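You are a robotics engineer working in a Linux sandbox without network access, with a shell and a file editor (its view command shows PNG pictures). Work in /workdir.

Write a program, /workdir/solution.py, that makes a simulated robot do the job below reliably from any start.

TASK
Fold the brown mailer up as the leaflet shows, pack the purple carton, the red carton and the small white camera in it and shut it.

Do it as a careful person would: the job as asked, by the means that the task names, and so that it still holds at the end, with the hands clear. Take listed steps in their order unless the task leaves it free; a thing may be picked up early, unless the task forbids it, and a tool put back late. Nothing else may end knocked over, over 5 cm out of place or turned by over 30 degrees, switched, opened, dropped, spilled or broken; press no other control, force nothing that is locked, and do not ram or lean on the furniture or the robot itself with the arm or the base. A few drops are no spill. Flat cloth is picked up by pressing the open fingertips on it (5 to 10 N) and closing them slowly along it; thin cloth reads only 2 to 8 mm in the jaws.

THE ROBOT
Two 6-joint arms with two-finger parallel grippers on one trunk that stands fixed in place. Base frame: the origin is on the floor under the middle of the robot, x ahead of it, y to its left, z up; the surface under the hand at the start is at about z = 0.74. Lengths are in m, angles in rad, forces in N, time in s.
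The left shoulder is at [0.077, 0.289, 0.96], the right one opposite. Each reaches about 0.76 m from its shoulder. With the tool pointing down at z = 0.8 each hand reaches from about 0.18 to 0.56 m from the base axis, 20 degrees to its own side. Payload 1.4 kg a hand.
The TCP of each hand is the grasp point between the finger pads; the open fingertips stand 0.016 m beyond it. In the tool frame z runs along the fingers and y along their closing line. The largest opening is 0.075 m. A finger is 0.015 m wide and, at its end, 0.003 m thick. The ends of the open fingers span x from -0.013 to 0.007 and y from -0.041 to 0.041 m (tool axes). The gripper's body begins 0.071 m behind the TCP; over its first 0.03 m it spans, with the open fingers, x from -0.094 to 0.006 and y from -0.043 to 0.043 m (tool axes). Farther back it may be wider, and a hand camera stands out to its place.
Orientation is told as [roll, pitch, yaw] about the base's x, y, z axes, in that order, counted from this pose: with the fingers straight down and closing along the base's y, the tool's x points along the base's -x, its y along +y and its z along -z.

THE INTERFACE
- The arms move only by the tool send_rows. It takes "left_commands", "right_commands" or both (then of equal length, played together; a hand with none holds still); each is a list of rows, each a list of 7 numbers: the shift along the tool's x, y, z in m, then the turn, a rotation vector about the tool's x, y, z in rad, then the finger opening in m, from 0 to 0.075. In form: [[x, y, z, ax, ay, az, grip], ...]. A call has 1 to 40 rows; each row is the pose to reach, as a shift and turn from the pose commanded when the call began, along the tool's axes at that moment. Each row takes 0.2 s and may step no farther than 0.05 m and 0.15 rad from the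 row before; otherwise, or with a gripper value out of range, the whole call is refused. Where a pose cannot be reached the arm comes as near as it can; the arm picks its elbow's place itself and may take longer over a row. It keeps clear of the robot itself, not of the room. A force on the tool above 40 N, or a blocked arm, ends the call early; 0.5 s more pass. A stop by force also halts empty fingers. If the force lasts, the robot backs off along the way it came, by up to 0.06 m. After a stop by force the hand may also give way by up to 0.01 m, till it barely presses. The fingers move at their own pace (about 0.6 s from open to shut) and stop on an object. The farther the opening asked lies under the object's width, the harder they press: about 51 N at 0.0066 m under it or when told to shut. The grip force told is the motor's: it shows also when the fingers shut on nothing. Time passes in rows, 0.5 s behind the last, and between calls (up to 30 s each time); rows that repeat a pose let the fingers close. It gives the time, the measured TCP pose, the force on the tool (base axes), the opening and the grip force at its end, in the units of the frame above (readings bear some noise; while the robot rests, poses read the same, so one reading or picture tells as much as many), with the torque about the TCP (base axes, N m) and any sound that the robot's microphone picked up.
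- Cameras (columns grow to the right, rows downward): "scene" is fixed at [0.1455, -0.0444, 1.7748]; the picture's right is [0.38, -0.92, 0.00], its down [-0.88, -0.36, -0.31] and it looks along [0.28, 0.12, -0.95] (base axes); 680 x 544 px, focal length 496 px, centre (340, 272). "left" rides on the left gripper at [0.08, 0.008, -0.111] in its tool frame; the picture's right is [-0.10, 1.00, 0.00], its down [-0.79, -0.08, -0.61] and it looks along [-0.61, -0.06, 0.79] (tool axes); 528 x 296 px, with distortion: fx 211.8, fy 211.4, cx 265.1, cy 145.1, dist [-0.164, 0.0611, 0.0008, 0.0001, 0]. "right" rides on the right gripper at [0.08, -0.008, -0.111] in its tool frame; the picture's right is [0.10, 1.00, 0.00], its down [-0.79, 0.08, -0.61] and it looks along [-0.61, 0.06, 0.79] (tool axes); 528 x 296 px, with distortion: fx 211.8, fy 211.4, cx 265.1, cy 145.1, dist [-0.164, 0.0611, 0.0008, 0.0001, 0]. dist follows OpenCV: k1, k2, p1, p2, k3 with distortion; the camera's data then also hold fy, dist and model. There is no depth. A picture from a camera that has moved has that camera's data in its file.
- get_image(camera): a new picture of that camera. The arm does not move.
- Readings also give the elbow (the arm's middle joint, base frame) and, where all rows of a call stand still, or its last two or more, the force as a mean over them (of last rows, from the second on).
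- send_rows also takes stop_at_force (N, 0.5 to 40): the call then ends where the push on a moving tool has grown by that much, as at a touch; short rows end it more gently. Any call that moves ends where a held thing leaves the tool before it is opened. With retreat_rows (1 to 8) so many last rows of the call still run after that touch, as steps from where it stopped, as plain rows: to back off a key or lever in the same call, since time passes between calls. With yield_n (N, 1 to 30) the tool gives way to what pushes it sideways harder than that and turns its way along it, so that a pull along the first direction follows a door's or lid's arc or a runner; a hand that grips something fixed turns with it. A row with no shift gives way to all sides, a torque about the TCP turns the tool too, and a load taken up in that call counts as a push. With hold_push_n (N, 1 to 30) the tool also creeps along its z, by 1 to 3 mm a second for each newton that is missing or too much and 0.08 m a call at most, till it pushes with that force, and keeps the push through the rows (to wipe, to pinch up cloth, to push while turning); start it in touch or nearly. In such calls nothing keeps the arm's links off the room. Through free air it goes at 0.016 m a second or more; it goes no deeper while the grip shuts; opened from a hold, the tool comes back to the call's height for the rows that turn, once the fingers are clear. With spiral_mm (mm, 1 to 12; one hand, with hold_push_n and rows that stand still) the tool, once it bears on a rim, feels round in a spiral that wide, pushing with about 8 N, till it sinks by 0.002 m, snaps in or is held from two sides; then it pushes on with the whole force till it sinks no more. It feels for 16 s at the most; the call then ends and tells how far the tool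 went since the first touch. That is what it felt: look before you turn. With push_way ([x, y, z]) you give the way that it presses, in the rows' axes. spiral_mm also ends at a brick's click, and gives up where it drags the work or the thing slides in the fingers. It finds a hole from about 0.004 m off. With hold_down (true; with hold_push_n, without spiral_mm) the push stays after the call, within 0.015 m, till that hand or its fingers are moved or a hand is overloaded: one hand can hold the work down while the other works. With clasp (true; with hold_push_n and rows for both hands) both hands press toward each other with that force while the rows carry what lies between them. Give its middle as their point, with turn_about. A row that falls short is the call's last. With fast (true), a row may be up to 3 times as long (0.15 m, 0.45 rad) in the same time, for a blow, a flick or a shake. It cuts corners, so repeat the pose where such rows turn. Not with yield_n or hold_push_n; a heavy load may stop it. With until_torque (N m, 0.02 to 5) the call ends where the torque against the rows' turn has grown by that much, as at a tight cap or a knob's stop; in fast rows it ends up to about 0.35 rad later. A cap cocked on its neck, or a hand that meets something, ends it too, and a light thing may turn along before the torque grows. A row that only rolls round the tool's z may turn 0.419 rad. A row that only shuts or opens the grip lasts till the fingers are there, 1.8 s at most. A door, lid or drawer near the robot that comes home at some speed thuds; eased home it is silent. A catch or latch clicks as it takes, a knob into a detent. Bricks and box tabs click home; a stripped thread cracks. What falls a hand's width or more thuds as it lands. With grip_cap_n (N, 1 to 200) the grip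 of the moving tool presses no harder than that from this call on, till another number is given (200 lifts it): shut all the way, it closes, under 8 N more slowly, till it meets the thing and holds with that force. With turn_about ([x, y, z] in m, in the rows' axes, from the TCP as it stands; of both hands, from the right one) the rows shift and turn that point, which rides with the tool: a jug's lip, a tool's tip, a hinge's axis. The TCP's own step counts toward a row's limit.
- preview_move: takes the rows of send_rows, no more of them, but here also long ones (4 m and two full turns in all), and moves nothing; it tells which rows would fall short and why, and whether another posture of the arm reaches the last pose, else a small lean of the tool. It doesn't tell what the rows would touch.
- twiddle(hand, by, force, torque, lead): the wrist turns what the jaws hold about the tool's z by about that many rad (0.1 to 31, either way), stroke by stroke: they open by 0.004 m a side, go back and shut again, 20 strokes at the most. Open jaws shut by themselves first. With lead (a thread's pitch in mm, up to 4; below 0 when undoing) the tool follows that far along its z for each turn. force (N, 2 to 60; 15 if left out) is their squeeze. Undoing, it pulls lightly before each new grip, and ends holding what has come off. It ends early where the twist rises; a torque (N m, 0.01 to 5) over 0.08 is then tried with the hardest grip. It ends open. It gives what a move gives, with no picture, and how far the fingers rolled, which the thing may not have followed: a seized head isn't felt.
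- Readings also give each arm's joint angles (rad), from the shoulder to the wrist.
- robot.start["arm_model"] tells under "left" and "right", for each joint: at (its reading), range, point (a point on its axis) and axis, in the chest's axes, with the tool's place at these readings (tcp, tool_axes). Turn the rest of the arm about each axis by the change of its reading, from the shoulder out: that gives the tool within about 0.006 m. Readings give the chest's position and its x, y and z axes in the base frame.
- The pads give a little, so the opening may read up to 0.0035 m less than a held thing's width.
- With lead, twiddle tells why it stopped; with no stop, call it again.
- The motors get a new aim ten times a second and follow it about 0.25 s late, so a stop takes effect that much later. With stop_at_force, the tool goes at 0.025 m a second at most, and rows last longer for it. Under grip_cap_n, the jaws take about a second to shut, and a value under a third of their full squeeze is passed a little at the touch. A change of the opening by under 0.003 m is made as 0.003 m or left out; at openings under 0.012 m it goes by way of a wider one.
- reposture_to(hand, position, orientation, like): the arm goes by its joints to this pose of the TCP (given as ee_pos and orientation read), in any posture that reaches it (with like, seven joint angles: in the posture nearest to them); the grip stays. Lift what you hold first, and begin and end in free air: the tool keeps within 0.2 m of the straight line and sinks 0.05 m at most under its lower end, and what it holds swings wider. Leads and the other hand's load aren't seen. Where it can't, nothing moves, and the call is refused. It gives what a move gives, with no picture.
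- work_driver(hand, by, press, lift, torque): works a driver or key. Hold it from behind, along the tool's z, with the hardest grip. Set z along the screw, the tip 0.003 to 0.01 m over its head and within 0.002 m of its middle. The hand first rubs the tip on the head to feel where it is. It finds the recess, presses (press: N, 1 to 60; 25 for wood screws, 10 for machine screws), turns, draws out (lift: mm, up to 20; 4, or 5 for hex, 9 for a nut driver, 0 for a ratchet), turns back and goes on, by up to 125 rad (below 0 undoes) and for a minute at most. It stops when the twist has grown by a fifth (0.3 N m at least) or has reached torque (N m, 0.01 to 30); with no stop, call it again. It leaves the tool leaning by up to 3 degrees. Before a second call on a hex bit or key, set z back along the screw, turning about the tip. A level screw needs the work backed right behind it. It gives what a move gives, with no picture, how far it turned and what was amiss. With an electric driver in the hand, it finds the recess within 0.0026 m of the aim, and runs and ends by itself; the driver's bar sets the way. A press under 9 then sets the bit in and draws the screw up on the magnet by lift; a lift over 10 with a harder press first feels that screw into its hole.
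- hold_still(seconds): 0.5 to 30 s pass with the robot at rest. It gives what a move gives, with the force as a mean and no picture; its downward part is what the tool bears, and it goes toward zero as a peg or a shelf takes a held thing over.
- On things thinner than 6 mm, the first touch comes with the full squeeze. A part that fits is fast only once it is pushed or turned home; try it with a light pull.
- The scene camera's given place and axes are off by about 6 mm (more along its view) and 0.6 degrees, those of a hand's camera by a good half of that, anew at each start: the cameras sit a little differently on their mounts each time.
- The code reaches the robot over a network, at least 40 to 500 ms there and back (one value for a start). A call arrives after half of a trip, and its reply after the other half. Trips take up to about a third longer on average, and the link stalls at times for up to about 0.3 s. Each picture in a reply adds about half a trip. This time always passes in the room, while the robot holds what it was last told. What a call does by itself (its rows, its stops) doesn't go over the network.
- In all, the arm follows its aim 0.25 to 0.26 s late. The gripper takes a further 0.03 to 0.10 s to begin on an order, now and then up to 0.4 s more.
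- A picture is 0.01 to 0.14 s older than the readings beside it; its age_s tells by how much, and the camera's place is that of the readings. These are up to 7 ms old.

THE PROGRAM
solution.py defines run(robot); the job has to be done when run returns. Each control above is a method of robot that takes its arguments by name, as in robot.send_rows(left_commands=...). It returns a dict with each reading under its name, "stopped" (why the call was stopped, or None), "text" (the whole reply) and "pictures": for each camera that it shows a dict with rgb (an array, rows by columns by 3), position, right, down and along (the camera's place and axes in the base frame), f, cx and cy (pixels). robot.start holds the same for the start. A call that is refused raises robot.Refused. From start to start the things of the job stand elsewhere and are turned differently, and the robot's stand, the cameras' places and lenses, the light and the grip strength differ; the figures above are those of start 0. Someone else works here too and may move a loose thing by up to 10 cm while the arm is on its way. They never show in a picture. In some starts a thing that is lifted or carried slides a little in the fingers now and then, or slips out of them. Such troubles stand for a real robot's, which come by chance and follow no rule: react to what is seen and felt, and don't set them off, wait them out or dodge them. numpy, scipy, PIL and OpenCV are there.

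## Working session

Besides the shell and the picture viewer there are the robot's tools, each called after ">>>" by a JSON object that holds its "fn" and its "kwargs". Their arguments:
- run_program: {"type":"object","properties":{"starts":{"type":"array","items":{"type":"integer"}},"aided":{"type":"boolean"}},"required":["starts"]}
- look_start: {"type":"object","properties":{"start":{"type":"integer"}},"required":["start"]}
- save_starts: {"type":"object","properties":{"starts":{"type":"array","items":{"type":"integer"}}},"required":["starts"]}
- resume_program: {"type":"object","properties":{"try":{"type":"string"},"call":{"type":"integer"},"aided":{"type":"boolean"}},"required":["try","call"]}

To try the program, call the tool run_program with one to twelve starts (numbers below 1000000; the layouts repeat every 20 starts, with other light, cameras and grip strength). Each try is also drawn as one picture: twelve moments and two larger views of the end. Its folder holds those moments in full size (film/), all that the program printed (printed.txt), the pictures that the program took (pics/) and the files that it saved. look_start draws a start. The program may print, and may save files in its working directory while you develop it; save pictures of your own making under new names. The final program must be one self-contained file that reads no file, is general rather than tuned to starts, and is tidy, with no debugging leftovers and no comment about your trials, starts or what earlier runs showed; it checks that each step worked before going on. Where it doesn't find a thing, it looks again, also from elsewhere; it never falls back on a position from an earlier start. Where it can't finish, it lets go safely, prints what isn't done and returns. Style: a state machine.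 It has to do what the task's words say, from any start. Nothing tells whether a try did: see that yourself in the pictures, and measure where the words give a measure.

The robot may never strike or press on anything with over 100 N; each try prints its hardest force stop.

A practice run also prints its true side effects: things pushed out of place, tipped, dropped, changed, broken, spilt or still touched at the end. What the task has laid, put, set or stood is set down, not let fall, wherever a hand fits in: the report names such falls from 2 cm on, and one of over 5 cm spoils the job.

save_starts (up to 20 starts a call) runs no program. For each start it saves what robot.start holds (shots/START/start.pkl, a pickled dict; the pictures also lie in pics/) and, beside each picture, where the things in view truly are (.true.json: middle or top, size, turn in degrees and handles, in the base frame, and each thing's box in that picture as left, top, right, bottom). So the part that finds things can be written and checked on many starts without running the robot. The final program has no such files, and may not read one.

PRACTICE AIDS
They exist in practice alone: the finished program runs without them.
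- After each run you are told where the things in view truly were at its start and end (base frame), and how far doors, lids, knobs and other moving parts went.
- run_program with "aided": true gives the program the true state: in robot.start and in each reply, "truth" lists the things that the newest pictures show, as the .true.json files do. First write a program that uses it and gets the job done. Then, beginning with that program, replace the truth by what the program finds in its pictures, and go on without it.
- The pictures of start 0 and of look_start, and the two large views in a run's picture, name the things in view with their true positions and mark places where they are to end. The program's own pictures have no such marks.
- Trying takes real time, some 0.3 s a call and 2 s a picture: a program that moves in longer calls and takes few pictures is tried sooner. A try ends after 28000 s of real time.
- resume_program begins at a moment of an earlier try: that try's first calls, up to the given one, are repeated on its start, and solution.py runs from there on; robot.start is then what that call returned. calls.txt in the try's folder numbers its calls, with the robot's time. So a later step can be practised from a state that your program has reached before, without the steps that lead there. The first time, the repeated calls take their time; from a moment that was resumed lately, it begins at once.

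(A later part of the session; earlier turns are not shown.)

```bash
cd /workdir && wc -l src/*.py && cat src/f_steps.py
```

```text
   115 src/a_base.py
   210 src/b_arms.py
    57 src/c_model.py
   255 src/d_calib.py
   143 src/d_fit.py
    62 src/d_things.py
   136 src/e_cell.py
   394 src/f_steps.py
   208 src/g_pack.py
   103 src/h_lid.py
   385 src/i_job.py
  2068 total


# ---------------------------------------------------------------- folding

GRIP, LIGHT = 12, 5
PRESS = 22      # N with which one hand holds the mailer down


def resistance(angle, length):
    """Torque in N mm that folds a crease of this length, in mm, to an angle."""
    return 1.4 * length * min(angle + 10, 0.44 * angle + 24) * DEG


def on_panel(name, point, **angles):
    """Where a point of the flat blank is once it is folded, in mm."""
    frames = panel_frames(np.eye(4), {key.replace("_", " "): angle for key, angle in angles.items()})
    return carry(frames[name], np.array([*point, CARD / 2]) * MM) / MM


def face(name, point, **angles):
    """A point on a panel's outer face in mm, and the direction that folds the panel further."""
    frame = panel_frames(np.eye(4), {key.replace("_", " "): angle for key, angle in {"back": 90, **angles}.items()})[name]
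    return carry(frame, np.array([*point, 0]) * MM) / MM, frame[:3, 2]


class Flap:
    """A flap that lies on the table, told for the left side; crease is the point of it next to the working finger."""

    def __init__(self, crease, outward, reach, length, aside):
        self.crease, self.outward = np.array([*crease, 0.0]), outward
        self.reach, self.length, self.aside = reach, length, aside
        self.finger = 1 if outward[1] else -1

    def along(self, angle):
        return self.outward * np.cos(angle * DEG) + UP * np.sin(angle * DEG)

    def onward(self, angle):
        return self.along(angle + 90)

    def spot(self, angle, radius, crease=None):
        """A point on the flap's outer face."""
        crease = self.crease + UP * CARD / 2 if crease is None else crease
        return crease + self.along(angle) * radius - self.onward(angle) * CARD / 2

    def tilt(self, lead, share=0):
        """The tool's angles with a pad facing the flap; lead tilts the fingertip towards the crease."""
        aside = np.interp(share, (0, 1), self.aside)
        return (aside, lead, 0) if self.finger > 0 else (lead, aside, -90)

    def contact(self, angle, radius, force, crease=None):
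        """Way point that bears on the flap: the pad under its edge at first, later the fingertip on its face."""
        share = min(1, angle / 100)
        lead = 10 + 18 * share
        under = self.spot(angle, self.reach, crease) - UP * min(16, 0.013 * self.reach * angle)
        tip = under + np.clip((angle - 45) / 40, 0, 1) * (self.spot(angle, radius, crease) - under)
        slope = min(90 - angle, lead + 22)
        push = self.along(180 - slope) * force / np.sin((slope + angle) * DEG)
        return Way(tip + 2 * UP, self.tilt(lead, min(1, 1.5 * share)), 60 - 38 * share, self.finger, push)


FRONT_WALL = Flap((-61.5, 55), -AHEAD, 70.5, 200, (12, 30))
BACK_EAR = Flap((90, 99.7), OUT, 56.3, 66, (20, 20))

# The inner fingertip's way while it rolls a side: u, v, z, ahead, lead, opening, inward and downward push.
# It starts close to the top crease, which would otherwise stay straight.
ROLL = np.array([
    (-10, 215, 75, 22, 33, 0, 0.5, -0.5), (-10, 193, 101, 22, 33, 0, 1, -0.3), (-10, 159, 113, 22, 36, 0, 1.3, 0),
    (-10, 125, 106, 22, 38, 18, 1.4, 0), (-10, 103, 92, 22, 38, 32, 2, 0), (-10, 96, 88.6, 22, 38, 32, 5, 2.5),
    (-10, 91, 85, 22, 38, 32, 6, 6), (-10, 86, 78.5, 22, 38, 28, 5, 9), (-6, 57, 77, 23, 16, 50, 2, 4),
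    (4, 57, 60, 30, 14, 50, 1.5, 4), (20, 60, 44, 37, 10, 46, 1.5, 2), (34, 72, 32, 42, 5, 33, 1.5, 0.5), (35, 89.8, 27, 42, 1, 15, 1.5, 0)])
SPRUNG_BACK = {"outer": 52, "top": 35, "inner": 65}     # how a rolled side stands if it is let go unlocked


def on_side(force, lead=0.0, opening=10.5):
    """The jaws astride a rolled side wall, with the palm pressing on it."""
    return Way((32, 99.6, 22), (42, lead, 0), opening, 0, (0, 0, -force), twist=(0, -62 * force, 0))


# Where the holding hand stands: on the flat mailer, between the ears of its side, and clear of the rising back wall.
PIN_FLAT, PIN_EARS, PIN_WALLS = Way((0, 15, 4), (0, 45, 0)), Way((18, 47, 4), (0, 22, 0)), Way((0, 20, 4), (14, 32, -90))


class Folder(Cell):
    def pin(self, hand, way, force=PRESS):
        """Hold the mailer's bottom down with the closed fingers; only then does the other hand let go of it."""
        before = self.pinned
        if before and before.hand is hand:
            return
        self.go({hand: [Way((way.tip[0], way.tip[1] + 50, 118), (10, 20, 0.6 * way.angles[2])), way.up(56), way.up(10)]})
        self.go({hand: [way]}, 0.06)
        self.hold(hand, way._replace(push=-force * UP))
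        if before:
            self.unpin(before)

    def hold(self, hand, way):
        """Make a hand the one that holds the mailer."""
        self.pinned, self.worker = Pin(hand, way, self.box), self.other(hand)
        self.go({hand: [way]}, 0.06)

    def unpin(self, pinned):
        """Lift the fingers off the mailer's bottom, or off the ear that they hold."""
        hand, hold, frame = pinned
        eased = hold._replace(push=(0, 0, 0), opening=20 * (hand.width > MM))
        self.go({hand: [eased, eased.up(25), eased.up(70), Way((-10, 110, 122), (12, 17, 0.6 * hold.angles[2]))]}, frame=frame)

    def work(self, hand, points, speed, brace=0.55, rigid=False, **options):
        """Move one hand while the other, which holds the mailer, pushes back; with a rigid grip it also turns back."""
        holder, hold, frame = self.pinned
        counter = []
        for point in (Way(*point) for point in points):
            push = brace * np.multiply(point.push, (-1, 1, 0))
            twist = rigid * np.cross(np.multiply(point.tip, (1, -1, 1)) - hold.tip, push) * UP
            counter.append(hold._replace(push=hold.push + push, twist=hold.twist + twist))
        self.go({hand: points, holder: counter}, speed, {hand: self.box, holder: frame}, **options)

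    def where(self, hand, finger=0):
        """Where a fingertip is on the mailer, told for the left side in mm."""
        return carry(inverse(self.box) @ hand.pose, [0, hand.sign * finger * hand.width / 2, 0.016]) / MM * [1, hand.sign, 1]

    def towing(self):
        """Where both hands' fingertips stand to draw the mailer over the table."""
        return Way((np.clip(440 - self.box[0, 3] / MM, -30, 45), 138, 4), (0, 20, 0))

    def slide(self, target):
        """Draw the flat mailer over the table to a pose."""
        touch = self.towing()._replace(push=-10 * UP)
        self.go({hand: [self.towing().up(12)] for hand in self.both})
        self.go({hand: [self.towing(), touch] for hand in self.both}, 0.06)

        def fingertips():
            return np.array([carry(hand.pose, [0, 0, 0.016]) for hand in self.both])

        held = carry(inverse(self.box), fingertips())
        for _ in range(3):
            misses = carry(target, held) - fingertips()
            if np.linalg.norm(misses[:, :2], axis=1).max() < 0.004:
                break
            drags = [4.6 * miss / max(np.linalg.norm(miss), 0.008) @ target[:3, :3] * (1, hand.sign, 0)
                     for hand, miss in zip(self.both, misses)]
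            for frame in (self.box, target):
                self.go({hand: [touch._replace(push=touch.push + drag)] for hand, drag in zip(self.both, drags)}, 0.08, frame)
            (left, right), (from_left, from_right) = fingertips(), held
            yaw = np.arctan2(*(left - right)[1::-1]) - np.arctan2(*(from_left - from_right)[1::-1])
            self.box = on_table(*((left + right) / 2 - rot_z(yaw) @ held.mean(axis=0))[:2], yaw)
        eased = [Way(self.where(hand), touch.angles) for hand in self.both]
        self.go({hand: [way._replace(push=touch.push), way, way.up(60)] for hand, way in zip(self.both, eased)}, 0.12)

    def side_flap(self, hand, shift=0):
        """The inner wall of a flat side. The hand stands between the robot's shelf and what is beside the lid, and leans back from that."""
        x = carry(self.box, (0, 0.255 * hand.sign, 0))[0] / MM
        return Flap((max(min(366 - x, 25) + shift, -10), 181.5), OUT, 68.5, 116, (24, 24))

    def flick(self, hand, flap):
        """Slide a pad over the table up to a small flat flap, and raise that by the friction on its edge."""
        edge = flap.spot(0, flap.reach) + 2.5 * UP
        landing = Way(edge + 9 * flap.outward, flap.tilt(7), 50, flap.finger)
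        self.go({hand: [landing.up(40), landing.up(10)]})
        self.work(hand, [landing, landing._replace(push=-3 * UP)], 0.06)
        self.work(hand, [landing._replace(tip=edge, push=-3 * UP - 5 * flap.outward)], 0.03)
        self.work(hand, [landing._replace(tip=flap.spot(34, flap.reach) + 2 * UP, push=-4 * flap.along(24))], 0.2)
        self.go({hand: [landing.up(36)]})

    def prise(self, hand, flap):
        """Raise a flat flap: one finger stands at its crease, the other grips its edge and is rocked up. Returns whether it did."""
        span, shut = 75, 50
        pivot = flap.spot(0, flap.reach + 7 - span) + (CARD + 1.5) * UP

        def rocked(lead, press=0, grip=None):
            push = -press * (UP + (0.23 * flap.outward if grip else 0))
            return Way(pivot, flap.tilt(lead), span if grip is None else span - 6, -flap.finger, push, grip)

        outside = Way(flap.spot(0, flap.reach + 7) + 2 * UP, flap.tilt(7), span, flap.finger)
        self.go({hand: [outside.up(40), outside.up(10)]})
        self.go({hand: [outside, outside._replace(push=-12 * UP)]}, 0.06)
        table = self.where(hand, flap.finger)[2]
        self.go({hand: [outside.up(4), rocked(-3).up(3), rocked(-3), rocked(-3, 18)]}, 0.06)
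        touch = (self.where(hand, -flap.finger)[2] - table) / span / DEG + 0.8
        held, squeeze = 0, 13
        for _ in range(5):
            self.go({hand: [rocked(touch, PRESS)]}, 0.03)
            self.go({hand: [rocked(touch, PRESS)._replace(grip=shut), rocked(touch - 1, PRESS, shut)._replace(opening=span)]}, grip_cap_n=squeeze)
            width = hand.width / MM
            if width < shut + 3:
                if (self.where(hand, flap.finger) - flap.spot(0, flap.reach)) @ flap.outward < -2.5:     # it has passed over the edge
                    touch += 1.2
                else:                                                                                   # the standing finger has slid
                    touch, squeeze = touch - 0.5, max(squeeze - 2, 9)
                self.go({hand: [rocked(-6)._replace(grip=shut).up(3), rocked(-6).up(5), rocked(-3), rocked(-3, PRESS)]})
                continue
            rock = -22 - 7 * held
            self.go({hand: [rocked(rock, PRESS, shut)]})
            if hand.width / MM > shut + 3:
                held += 1
            else:
                touch += 0.5
            if held == 2:
                break
            pivot = pivot - flap.outward * np.clip(flap.reach - 1.5 - width, -2, 4)
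            self.go({hand: [rocked(rock, 0, shut).up(1), rocked(rock).up(5), rocked(-8).up(6), rocked(-4).up(3)]})
            self.go({hand: [rocked(-3), rocked(-3, PRESS)]}, 0.06)
        self.go({hand: [rocked(-29, 0, shut).up(1), rocked(-29).up(6), rocked(-20).up(16), rocked(0).up(45)]})
        return held > 0

    def get_under(self, hand, flap):
        outside = Way(flap.spot(0, flap.reach + 9), flap.tilt(9), 60, flap.finger)
        self.go({hand: [outside.up(45), outside.up(12)]})
        self.go({hand: [outside.up(2)]}, 0.04)

    def drive(self, hand, way, steps, speed=0.08, **options):
        """Follow way(step, extra force), which gives a way point and its direction; the extra force makes up for lag."""
        extra = 0
        for first in range(0, len(steps), 2):
            points, directions = zip(*(way(step, extra) for step in steps[first:first + 2]))
            self.work(hand, points, speed, **options)
            lag = (points[-1].tip - self.where(hand, points[-1].finger)) @ directions[-1]
            extra = np.clip(extra + 0.15 * np.clip(lag, -10, 15), -2, 5)
        return lag

    def turn_over(self, hand, flap, last, force):
        """Fold a raised flap over to an angle, from which it springs back to about a right angle."""
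        radius = flap.reach - 14

        def way(angle, extra):
            return flap.contact(angle, radius, resistance(angle, flap.length) / (radius + 4) + extra), flap.onward(angle)

        self.get_under(hand, flap)
        self.drive(hand, way, np.linspace(12, last, round(last / 28) * 2))
        self.work(hand, [flap.contact(last, radius, force)], 0.08, rest=12)
        clear = flap.contact(70, radius, 0)
        self.work(hand, [flap.contact(angle, radius, 0) for angle in np.linspace(last, 70, 5)[1:]]
                  + [clear._replace(tip=clear.tip + 8 * flap.outward + 40 * UP)], 0.14)

    def fold_front_ear(self, hand, last):
        """Pinch a front ear from above and turn it right round, so that it springs back to about a right angle."""
        first, wall = self.angles.get(hand.side + " front ear", 0), self.angles["front"]

        def hold(angle, opening, wall):
            return Way(on_panel("left front ear", (-110, 139), front=wall, left_front_ear=angle), (6, 0, min(most, 90 - angle)), opening)

        for most in (64, 58, 52, 46, 40):
            if all(self.reaches(hand, hold(first, 0, wall).up(height)) for height in (0, 60)):
                break
        astride = hold(first, 36 + (64 - most) / 2, wall)
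        self.go({hand: [astride.up(60), astride.up(10)]})
        self.settle(hand, astride)
        gripped = max(first, 84 - most)
        self.pinch(hand, hold(gripped, 0, wall + 3), 20)
        self.work(hand, [hold(angle, 0, 85) for angle in np.linspace(gripped, last, 8)[1:]], 0.2, rest=10)
        self.work(hand, [hold(angle, 0, 85) for angle in (130, 100)] + [hold(88, 24, 85), hold(88, 24, 85).up(55)], 0.2)

    def raise_back_wall(self, hand):
        """Pull the back wall up by its ear, and stay there to hold it. The ear ends turned out, clear of the front one."""
        first = min(self.angles.get("back", 0), 78)

        def hold(angle, extra=0.0, opening=0):
            splay = np.interp(angle, (60, 86), (0, 15))
            point = on_panel("left back ear", (114, 143), back=angle, left_back_ear=90 - splay)
            onward = np.cross(point - (61.5, point[1], CARD / 2), OUT)
            force = (resistance(angle, 200) + 100) / np.linalg.norm(onward) * (angle > first) + extra
            slip = np.clip(angle - 45, 0, 50) / 50 * np.array([4, 0, -8])      # the ear pivots above the fingertips
            ahead = np.interp(angle, (0, 90), (12, 34))
            angles = (ahead * np.cos(splay * DEG), ahead * np.sin(splay * DEG), -splay)
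            return Way(point + slip, angles, opening, 0, force * unit(onward)), unit(onward)

        astride = hold(first, 0, 36)[0]
        self.go({hand: [astride.up(70), astride.up(14)]})
        self.settle(hand, astride.up(-1))
        self.pinch(hand, astride._replace(opening=0).up(-1), GRIP)
        self.drive(hand, hold, [angle for angle in (8, 20, 35, 50, 65, 78, 86, 92) if angle > first])
        for extra in range(5):
            self.work(hand, [hold(96, extra)[0]], 0.08, rest=1)
            if self.where(hand)[0] < 12:
                break
        if self.where(hand)[0] > 22 or hand.width < MM:
            raise Trouble("the back wall has not come up")
        held = hold(97)[0]._replace(push=(1, 0, -12))
        self.work(hand, [held], 0.1, 0, rest=3)
        self.pinch(hand, held, 200)
        return held

    def clamp_ears(self, hand):
        """Pinch both ears of one side at once and draw them down, which sets the front wall upright.

        Jaws that stand askew kink the front ear, so that a light grip takes hold of that one.
        """

        def at(u, z, push=0, opening=0, skew=5):
            return Way((u, 99.7 - (70 - u) * np.tan(skew * DEG), z), (22, 0, skew), opening, 0, (0.3 * push, 0, -push))

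        across = at(-5, 26, opening=36)
        self.go({hand: [across.up(90), across.up(12)]})
        self.settle(hand, across)
        self.pinch(hand, across._replace(opening=0), LIGHT)
        for way in (at(-1, 19, 6), at(3, 12, 11), at(4, 9, 13)):
            self.work(hand, [way], 0.05, 0, rest=1)
        self.pinch(hand, way, 200)
        return at(2, 9, skew=3)._replace(push=(1.5, -1.5, -17))

    def leave_ear(self, pinned):
        """Let go of the back ear, and turn it in again on the way out."""
        hand = pinned.hand
        here = Way(self.where(hand), pinned.way.angles, 16)
        self.go({hand: [here, here._replace(tip=(24, 108, 54))]}, 0.1)
        self.go({hand: [((26, 82, 52), (30, 0, 10), 16, 0, (0, -1, 0))] * 2 + [((26, 96, 56), (30, 0, 0), 30), ((10, 98, 105), (30, 0, 0), 30)]}, 0.1)

    def push_ear_in(self, hand, ear):
        """Turn an ear that stands out over the side flap back in with a fingertip."""
        first = self.angles[f"{hand.side} {ear}"]
        u, ahead = (-110, 22) if ear == "front ear" else (110, 42)

        def way(angle, force=0):
            point, onward = face("left " + ear, (u, 139), front=90, **{"left " + ear: angle})
            return Way(point - 4 * onward, (ahead, 20, 0), push=force * onward)

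        self.go({hand: [way(first - 25).up(70), way(first - 25)]})
        self.work(hand, [way(angle, 2) for angle in np.linspace(first, 135, 5)], 0.08, rest=6)
        self.work(hand, [way(100), way(70), way(70).up(70)], 0.14)

    def lift_side(self, hand):
        """Raise a side flap by its edge till it stays up, and come round to its outer face."""
        flap = self.side_flap(hand)
        u = flap.crease[0]

        def lift(angle, extra):
            outer = np.interp(angle, (10, 25, 50, 105), (0, 6, 16, 60))
            crease = np.array([u, 103.5, CARD / 2]) + 71 * flap.along(outer) + 7 * flap.along(outer + (angle - outer) / 3)
            return flap.contact(angle, 60, 0.5 + angle / 100 + extra, crease), flap.onward(angle)

        self.get_under(hand, flap)
        self.drive(hand, lift, np.linspace(12, 105, 8))
        self.work(hand, [lift(angle, -1)[0] for angle in (80, 55)] + [((u, 245, z), (22, 15, 0), 45, 1) for z in (80, 112)], 0.14, grip_cap_n=200)
        self.work(hand, [((u, 243, 112), (22, 22, 0), opening) for opening in (20, 0)] + [((u, 240, 72), (22, 30, 0), 0)], 0.14)
        outer = hand.side + " outer"
        _, angles, _ = fit_mailer([Evidence(self.arms.look(hand.side))], self.box, self.angles, [outer], 0)
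        if angles[outer] < 12:
            raise Trouble(f"the {hand.side} side flap has not come up")

    def roll_side(self, hand):
        """Roll a raised side flap over the ears: the inner fingertip folds, the outer one backs the outer wall."""

        def way(step, extra=0.0):
            u, v, z, ahead, lead, opening, inward, down = (np.interp(step, range(len(ROLL)), column) for column in ROLL.T)
            push = -inward * OUT - down * UP
            return Way((u, v, z), (ahead, lead, 0), opening, -1, push + extra * unit(push)), unit(push)

        if hand in self.creased:      # it has sprung back half way, and the outer finger has to stand it up again
            wide = [way(step)[0]._replace(opening=75).up(height) for step, height in ((1, 30), (1, 0), (2, 0), (3, -2), (4, -8))]
            self.work(hand, [*wide, way(8, 1)[0]], 0.08)
        else:
            self.work(hand, [way(step)[0] for step in range(4)], 0.08)
            for higher in (0, 4, 8):
                self.work(hand, [way(step)[0].up(higher) for step in (4, 4.5, 5)], 0.05)
                if self.where(hand, -1)[1] < ROLL[5, 1] + 4:
                    break
                self.work(hand, [way(3.5)[0]], 0.08)
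            self.drive(hand, way, np.arange(5.5, 8.1, 0.5), 0.05)
            self.creased.add(hand)
        self.angles.update({f"{hand.side} {panel}": angle for panel, angle in SPRUNG_BACK.items()})
        if self.where(hand, -1)[2] > ROLL[8, 2] + 8 or self.drive(hand, way, np.arange(8.5, 12.1, 0.5), 0.05) > 15:
            raise Trouble(f"the {hand.side} side wall does not roll over")

    def lock_side(self, hand, force, lift):
        """Bring a rolled side's tabs over their slots with the jaws, and press them in with the palm. Returns whether they clicked.

        A hand that holds the ears has to lift a little meanwhile, or the walls that it draws together jam the side.
        """
        holder, hold, frame = self.pinned
        eased = hold._replace(push=(0, 0, 0))

        def press(way, rest=0):
            holding = [eased, eased.up(lift)] if lift and any(way.push) else [hold]
            self.go({hand: [way], holder: holding}, 0.04, {hand: self.box, holder: frame}, rest=rest)

        lead = 1
        for clear in (10, 9.3, 10.7, 8.6, 11.4, 9.6, 10.3, 7.5) if lift else (9, 8, 10, 7, 10.7, 6, 9.5, 11.4):
            if lift and abs(hand.width / MM - 10.4) > 1:        # the jaws do not make small corrections
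                press(on_side(0, lead, 15), 1)
            press(on_side(0, lead), 2)
            lead = np.clip((clear - hand.width / MM) / 0.45, -8, 4)     # tilting the jaws narrows the gap between them
            press(on_side(0, lead))
            press(on_side(force, lead), 8)
            if self.arms.clicks:
                press(on_side(0, 0, 14), 2)
                press(on_side(26, 0, 14), 10)
                return True
        press(on_side(0, lead))
        return False

    def let_go(self, pinned):
        """Open the jaws that hold a wall and draw them out upward."""
        hand = pinned.hand
        here = Way(self.where(hand), pinned.way.angles, 26)
        self.go({hand: [here._replace(opening=hand.width / MM, grip=0)]}, 0.1)
        self.go({hand: [here, here._replace(tip=(0, 98, 105), angles=(24, 0, 0))]}, 0.12, grip_cap_n=200)
```

```bash
cd /workdir && cat src/i_job.py
```

```text
# ---------------------------------------------------------------- the job

FILLING_X = 0.405
SHUTTING = on_table(0.4, -0.005, 0)
ATTEMPTS = 8


class Recovery(NamedTuple):
    """What follows when a state has failed."""

    state: str              # the one to go on with
    panels: tuple = ()      # whose angles have to be seen anew
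    holding: bool = False   # whether the hand that holds the mailer stays


RECOVERIES = {
    **dict.fromkeys(("locate", "square", "survey", "hold_flat"), Recovery("locate")),
    "crease_side": Recovery("crease_side", holding=True),
    "front_wall": Recovery("front_wall", ("front",), True),
    "front_ear": Recovery("front_ear", ("front ear",), True),
    "make_room": Recovery("back_ear", holding=True),
    "back_ear": Recovery("back_ear", ("back ear",), True),
    "change_hands": Recovery("change_hands", holding=True),
    "hold_floor": Recovery("hold_floor", holding=True),
    "back_wall": Recovery("hold_floor", ("back",), True),
    "clamp": Recovery("hold_floor", ("back",)),
    "ears_in": Recovery("ears_in", holding=True),
    **dict.fromkeys(("side_up", "side_over", "side_lock"), Recovery("ears_in", ("outer", "inner"), True)),
    "move_out": Recovery("wing"),
    "wing": Recovery("wing", ("wing",)),
    **dict.fromkeys(("pick", "place", "count_in"), Recovery("count_in")),
    "centre": Recovery("centre"),
    **dict.fromkeys(("shut", "inspect"), Recovery("inspect", ("lid",))),
}


class Job(Closer):
    """The states of the job. Each one acts, checks what came of it and returns the state that follows."""

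    def __init__(self, robot):
        super().__init__(robot)
        self.bench = None                   # the pose in which the mailer is folded
        self.first = self.second = None     # the hands, in the order in which their sides are folded
        self.locked = set()                 # the hands whose side is locked
        self.waiting = list(THINGS)
        self.attempt = 0                    # how often the present state has been tried before
        self.failed = None

    def angle(self, panel):
        """The angle at which a panel, of the working hand's side if there are two, was last seen."""
        return self.angles.get(self.full_name(panel), 0)

    def full_name(self, panel):
        return panel if panel in PANELS else f"{self.worker.side} {panel}"

    def check(self, panel, *also):
        """Look at the mailer with the working hand, and return the angle of a panel."""
        self.see(self.worker, self.full_name(panel), also=also)
        return self.angle(panel)

    def locate(self):
        """find the flat mailer"""
        for hand in self.both:
            self.arms.anchor(hand)
        self.box = None
        self.go({hand: [OVERVIEWS[self.attempt % len(OVERVIEWS)]] for hand in self.both}, frame=ROOM)
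        sightings = self.sight()
        if len(sightings) < 2:
            return self.locate
        self.box = calibrate(self.both, sightings, blank_in(sightings[0]))
        self.go({self.left: [((380, 60, 160), (22, 0, 0), 75)], self.right: [((380, 150, 160), (22, 0, 0), 75)]},
                frame=on_table(0, self.box[1, 3], 0))
        ahead = self.sight()
        if len(ahead) < 2 or max(apart(self.box, blank_in(sighting)) for sighting in ahead) > 25:
            return self.locate
        self.box = calibrate(self.both, sightings + ahead, self.box)
        for view, place, _ in sightings + ahead:
            view.place = self.box @ place
        left, right = (free_beside(view, self.box) for view, *_ in sightings)
        self.lane = self.box[1, 3] + np.clip((left - right) / 2 + 0.004, -0.025, 0.025)     # what stands on the right is the taller
        self.bench = choose_place(ahead[0][0], self.box, self.lane)
        return self.square

    def square(self):
        """draw the flat mailer to where both hands can work on it"""
        self.go({hand: [self.towing().up(90)] for hand in self.both})
        sightings = self.sight()
        if not sightings:
            return self.locate
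        before, self.box = self.box, blank_in(min(sightings, key=lambda sighting: np.trace(sighting[2])))
        if apart(before, self.box) > 35:
            return self.square
        if apart(self.box, self.bench) < 6 + 1.5 * self.attempt:
            return self.survey
        target = self.box @ nudge(1.15 * gap(self.box, self.bench))     # the fingertips creep over the card
        if abs(gap(self.box, self.bench)[5]) > 3 * DEG:     # the lid only goes ahead once it is lined up
            target[0, 3] = min(self.box[0, 3] + 0.02, self.bench[0, 3] - 0.04)
        self.slide(target)
        return self.square

    def survey(self):
        """calibrate the hands on the flat mailer"""
        sightings, frame = [], self.box
        for way in SURVEY:
            self.go({hand: [way] for hand in self.both}, frame=frame)
            sightings += self.sight()
            if {view.hand for view, *_ in sightings} != set(self.both):
                return self.locate
            self.box = calibrate(self.both, sightings, self.box)
        agreeing = [sighting for sighting in sightings if apart(self.box, blank_in(sighting)) < 8]
        if len(agreeing) < 9:
            return self.survey
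        self.box = calibrate(self.both, agreeing, self.box)
        if apart(self.box, self.bench) > 25:
            return self.square
        self.lane += self.box[1, 3] - frame[1, 3]
        return self.hold_flat

    def hold_flat(self):
        """hold the flat mailer down"""
        self.first, self.second = sorted(self.both, key=lambda hand: np.linalg.norm(
            carry(self.box, (0.114, 0.1 * hand.sign, 0)) - hand.chain.points[0]))     # the first reaches its back ear more easily
        self.pin(self.second, PIN_FLAT)
        if self.see(self.worker) < 15:
            return self.crease_side
        self.unpin(self.pinned)
        self.pinned = None
        return self.square

    def crease_side(self):
        """break in the crease of a side flap while there is room for it"""
        self.go({self.worker: [((-10, 245, 90), (24, 7, 0), 75, 1)]})
        raised = self.prise(self.worker, self.side_flap(self.worker, 12))      # pressing needs room behind the hand
        self.angles[self.full_name("inner")] = 14 * raised
        self.see(self.worker)
        if not raised:
            return self.crease_side
        return self.front_wall if self.worker is self.first else self.front_ear

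    def front_wall(self):
        """stand the front wall up"""
        turning = Way((-80, 120, 130), (15, 15, -50), 30)
        self.go({self.worker: [turning, ((-110, 105, 90), (4, 16, -90), 75, -1)]})
        if self.angle("front") > 8 or self.prise(self.worker, FRONT_WALL):
            self.turn_over(self.worker, FRONT_WALL, 138, 10)
        self.go({self.worker: [turning]})
        return self.front_ear if self.check("front", FROM_SIDE) > 70 else self.front_wall

    def front_ear(self):
        """fold a front ear in"""
        self.go({self.worker: [((-70, 145, 120), (6, 0, 0), 36)]})
        self.fold_front_ear(self.worker, min(168 + 5 * self.attempt, 178))
        return self.make_room if self.check("front ear") > 86 - self.attempt else self.front_ear

    def make_room(self):
        """push the things away from the edge of a back ear"""
        hand = self.worker
        for thing in THINGS:
            place = self.find(hand, thing) if thing.side == hand.side else None
            if place is not None:
                rim = self.footprint(hand, thing, place)
                inner = rim[np.abs(rim[:, 0] - 95) < 30, 1].min(initial=999)
                if inner < 184 - 2 * self.attempt:
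                    self.drag(hand, thing, place, self.on_mailer(hand, place) + (0, 191 - inner))
                    return self.make_room
        return self.back_ear

    def back_ear(self):
        """fold a back ear in"""
        self.go({self.worker: [((20, 160, 120), (15, 7, 0), 50, 1), ((80, 165, 90), (20, 7, 0), 50, 1)]})
        for _ in range(1 + self.attempt if self.angle("back ear") < 8 else 0):
            self.flick(self.worker, BACK_EAR)
        self.turn_over(self.worker, BACK_EAR, 170, 3.5)
        if self.check("back ear") < 86 - self.attempt:
            return self.back_ear
        return self.change_hands if self.worker is self.first else self.hold_floor

    def change_hands(self):
        """hold the mailer with the other hand"""
        self.pin(self.first, PIN_EARS)
        self.see(self.worker)
        return self.crease_side

    def hold_floor(self):
        """hold the mailer clear of its back wall"""
        self.pin(self.second, PIN_WALLS, PRESS + 5)
        self.see(self.worker)
        return self.back_wall

    def back_wall(self):
        """stand the back wall up"""
        before = self.pinned
        self.go({self.first: [((95, 110, 110), (16, 0, 0), 36)]})
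        self.hold(self.first, self.raise_back_wall(self.first))
        self.unpin(before)
        self.angles["lid"] = 0
        if self.check("back", FROM_SIDE) < 82:
            self.pinned = None
            raise Trouble("the back wall has slipped out of the fingers")
        return self.clamp

    def clamp(self):
        """set the front wall upright and hold both walls by their ears"""
        before = self.pinned
        self.hold(self.second, self.clamp_ears(self.second))
        self.leave_ear(before)
        self.see(self.worker, "front", "back", also=[FROM_SIDE])
        if self.angle("front") < 87 - self.attempt or self.angle("back") < 84:
            raise Trouble("the front and back walls do not stay upright")
        return self.ears_in

    def ears_in(self):
        """turn in an ear that would keep a side flap down"""
        if self.worker in self.creased:
            return self.move_out if len(self.locked) == 2 else self.side_over
        ears = ("front ear", "back ear")
        self.see(self.worker, *map(self.full_name, ears), also=[FROM_SIDE])
        ear = min(ears, key=self.angle)
        if self.angle(ear) > 85 - 2 * self.attempt + 10 * (self.failed == self.side_up):
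            return self.side_up
        self.push_ear_in(self.worker, ear)
        return self.ears_in

    def side_up(self):
        """raise a side flap"""
        self.go({self.worker: [((-10, 160, 120), (24, 7, 0), 60, 1), ((-10, 245, 90), (24, 7, 0), 60, 1)]})
        self.lift_side(self.worker)
        return self.side_over

    def side_over(self):
        """roll a side wall over the ears"""
        self.arms.clicks = 0
        self.roll_side(self.worker)
        return self.side_lock

    def side_lock(self):
        """lock a side wall in its slots"""
        before, harder = self.pinned, self.attempt % 2
        if not self.lock_side(self.worker, 24 + 3 * harder, 10 + 4 * harder if self.worker is self.first else 0):
            if harder:
                raise Trouble(f"the tabs of the {self.worker.side} side do not click in")
            return self.side_lock
        self.locked.add(self.worker)
        self.angles.update({self.full_name(panel): 90 for panel in ("outer", "top", "inner")})
        self.hold(self.worker, on_side(17)._replace(grip=0))
        self.let_go(before)
        self.go({self.worker: [LOOK]})
        return self.ears_in

    def move_out(self):
        """move the folded mailer to where there is room to fill it"""
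        pinned, self.pinned = self.pinned, None
        eased = pinned.way._replace(push=-2 * UP, twist=(0, 0, 0))
        self.go({pinned.hand: [eased]}, 0.06, pinned.frame)
        self.box = on_table(FILLING_X, np.clip(SHUTTING[1, 3], self.lane - 0.02, self.lane + 0.02), 0)
        self.go({pinned.hand: [eased]}, 0.05, rest=2)
        self.let_go(pinned)
        self.see(pinned.hand)
        return self.wing

    def wing(self):
        """fold a wing of the lid"""
        holder = self.other(self.worker)
        self.hold_wall(holder)
        self.see(self.worker)
        self.fold_wing(self.worker, min(170 + 3 * self.attempt, 176))
        self.leave_wall(holder)
        if self.check("wing", FROM_FRONT) < 85:
            return self.wing
        self.worker = holder
        return self.wing if self.angle("wing") < 85 else self.pick

    def pick(self):
        """pick up a thing that is to be packed"""
        thing = self.waiting[0]
        self.worker = self.arms.hands[thing.side]
        self.go({hand: [BESIDE] for hand in self.both})
        return self.place if self.take(self.worker, thing) else self.pick

    def place(self):
        """lay a thing in the mailer"""
        thing, idle = self.waiting[0], self.other(self.worker)
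        self.see(idle)
        self.go({idle: [BESIDE]})
        if not self.holds(self.worker, thing):
            raise Trouble(f"the {thing.name} has slipped out of the fingers")
        self.put_in(self.worker, thing)
        self.see(self.worker)
        return self.count_in

    def count_in(self):
        """see a thing lie in the mailer"""
        if self.lies_inside(self.worker, self.waiting[0]):
            self.waiting.pop(0)
        return self.pick if self.waiting else self.centre

    def centre(self):
        """bring the mailer to where both hands reach its lid"""
        if apart(self.box, SHUTTING) < 24 + 2 * self.attempt:
            return self.shut
        hand = self.left if self.box[1, 3] > 0 else self.right
        self.go({hand: [BESIDE] for hand in self.both})
        self.bring(hand, SHUTTING)
        self.see(hand)
        return self.centre

    def shut(self):
        """shut the lid"""
        self.worker = self.left
        self.go({hand: [BESIDE] for hand in self.both})
        self.tuck_in(self.left, self.right)
        self.angles.update(lid=90, tuck=90)
        return self.inspect

    def inspect(self):
        """keep the lid shut"""
        self.go({hand: [LOOK] for hand in self.both})
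        lid = self.check("lid", FROM_SIDE)
        if lid > max(88 - 2 * self.attempt, 84):
            return None
        if lid < 62:
            self.angles["tuck"] = 45
            return self.centre
        self.go({self.right: [self.on_lid(lid)[0].up(60), self.on_lid(lid, 0, 10)[0]]})
        self.press_lid(self.right, lid)
        return self.inspect

    def recover(self):
        """get the hands clear and see how the mailer stands"""
        recovery = RECOVERIES[self.failed.__name__]
        if recovery.holding and self.pinned:
            self.go({self.pinned.hand: [self.pinned.way]}, 0.06, self.pinned.frame)
            self.back_off(self.worker)
        else:
            self.release()
        if recovery.panels:
            self.see(self.worker, *map(self.full_name, recovery.panels), also=[FROM_SIDE])
        elif recovery.state != "locate":
            self.see(self.worker)
        return getattr(self, recovery.state)

    def release(self):
        """Set down what is carried, let go of the mailer and raise both hands."""
        if self.waiting:
            self.put_back(self.worker, self.waiting[0])
        self.pinned = None
        for hand in (self.worker, self.other(self.worker)):
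            self.back_off(hand)

    def give_up(self, state):
        folded = all(self.angles.get(side + " wing", 0) > 80 for side in SIDES)
        undone = ["fold the mailer up"] * (not folded) + [f"pack the {thing.name}" for thing in self.waiting] + ["shut the lid"]
        print(f"It has not been possible to {state.__doc__}. Not done: {', '.join(undone)}.")
        try:
            self.release()
        except Trouble as trouble:
            print(f"The hands are not clear: {trouble}.")

    def step(self, state):
        """Carry out one state and return the next."""
        try:
            return state()
        except (Trouble, np.linalg.LinAlgError, self.arms.robot.Refused) as trouble:
            print(f"While trying to {state.__doc__}: {trouble}.")
            if state != self.recover:
                self.failed = state
            return self.recover

    def run(self, state):
        visits = Counter()
        while state:
            key = (state, self.worker, len(self.waiting))
            self.attempt = visits[key]
            visits[key] += 1
            if self.attempt == ATTEMPTS:
                return self.give_up(self.failed if state == self.recover else state)
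            state = self.step(state)
        print("The mailer is folded up, packed and shut.")


def run(robot):
    job = Job(robot)
    job.run(job.locate)
```

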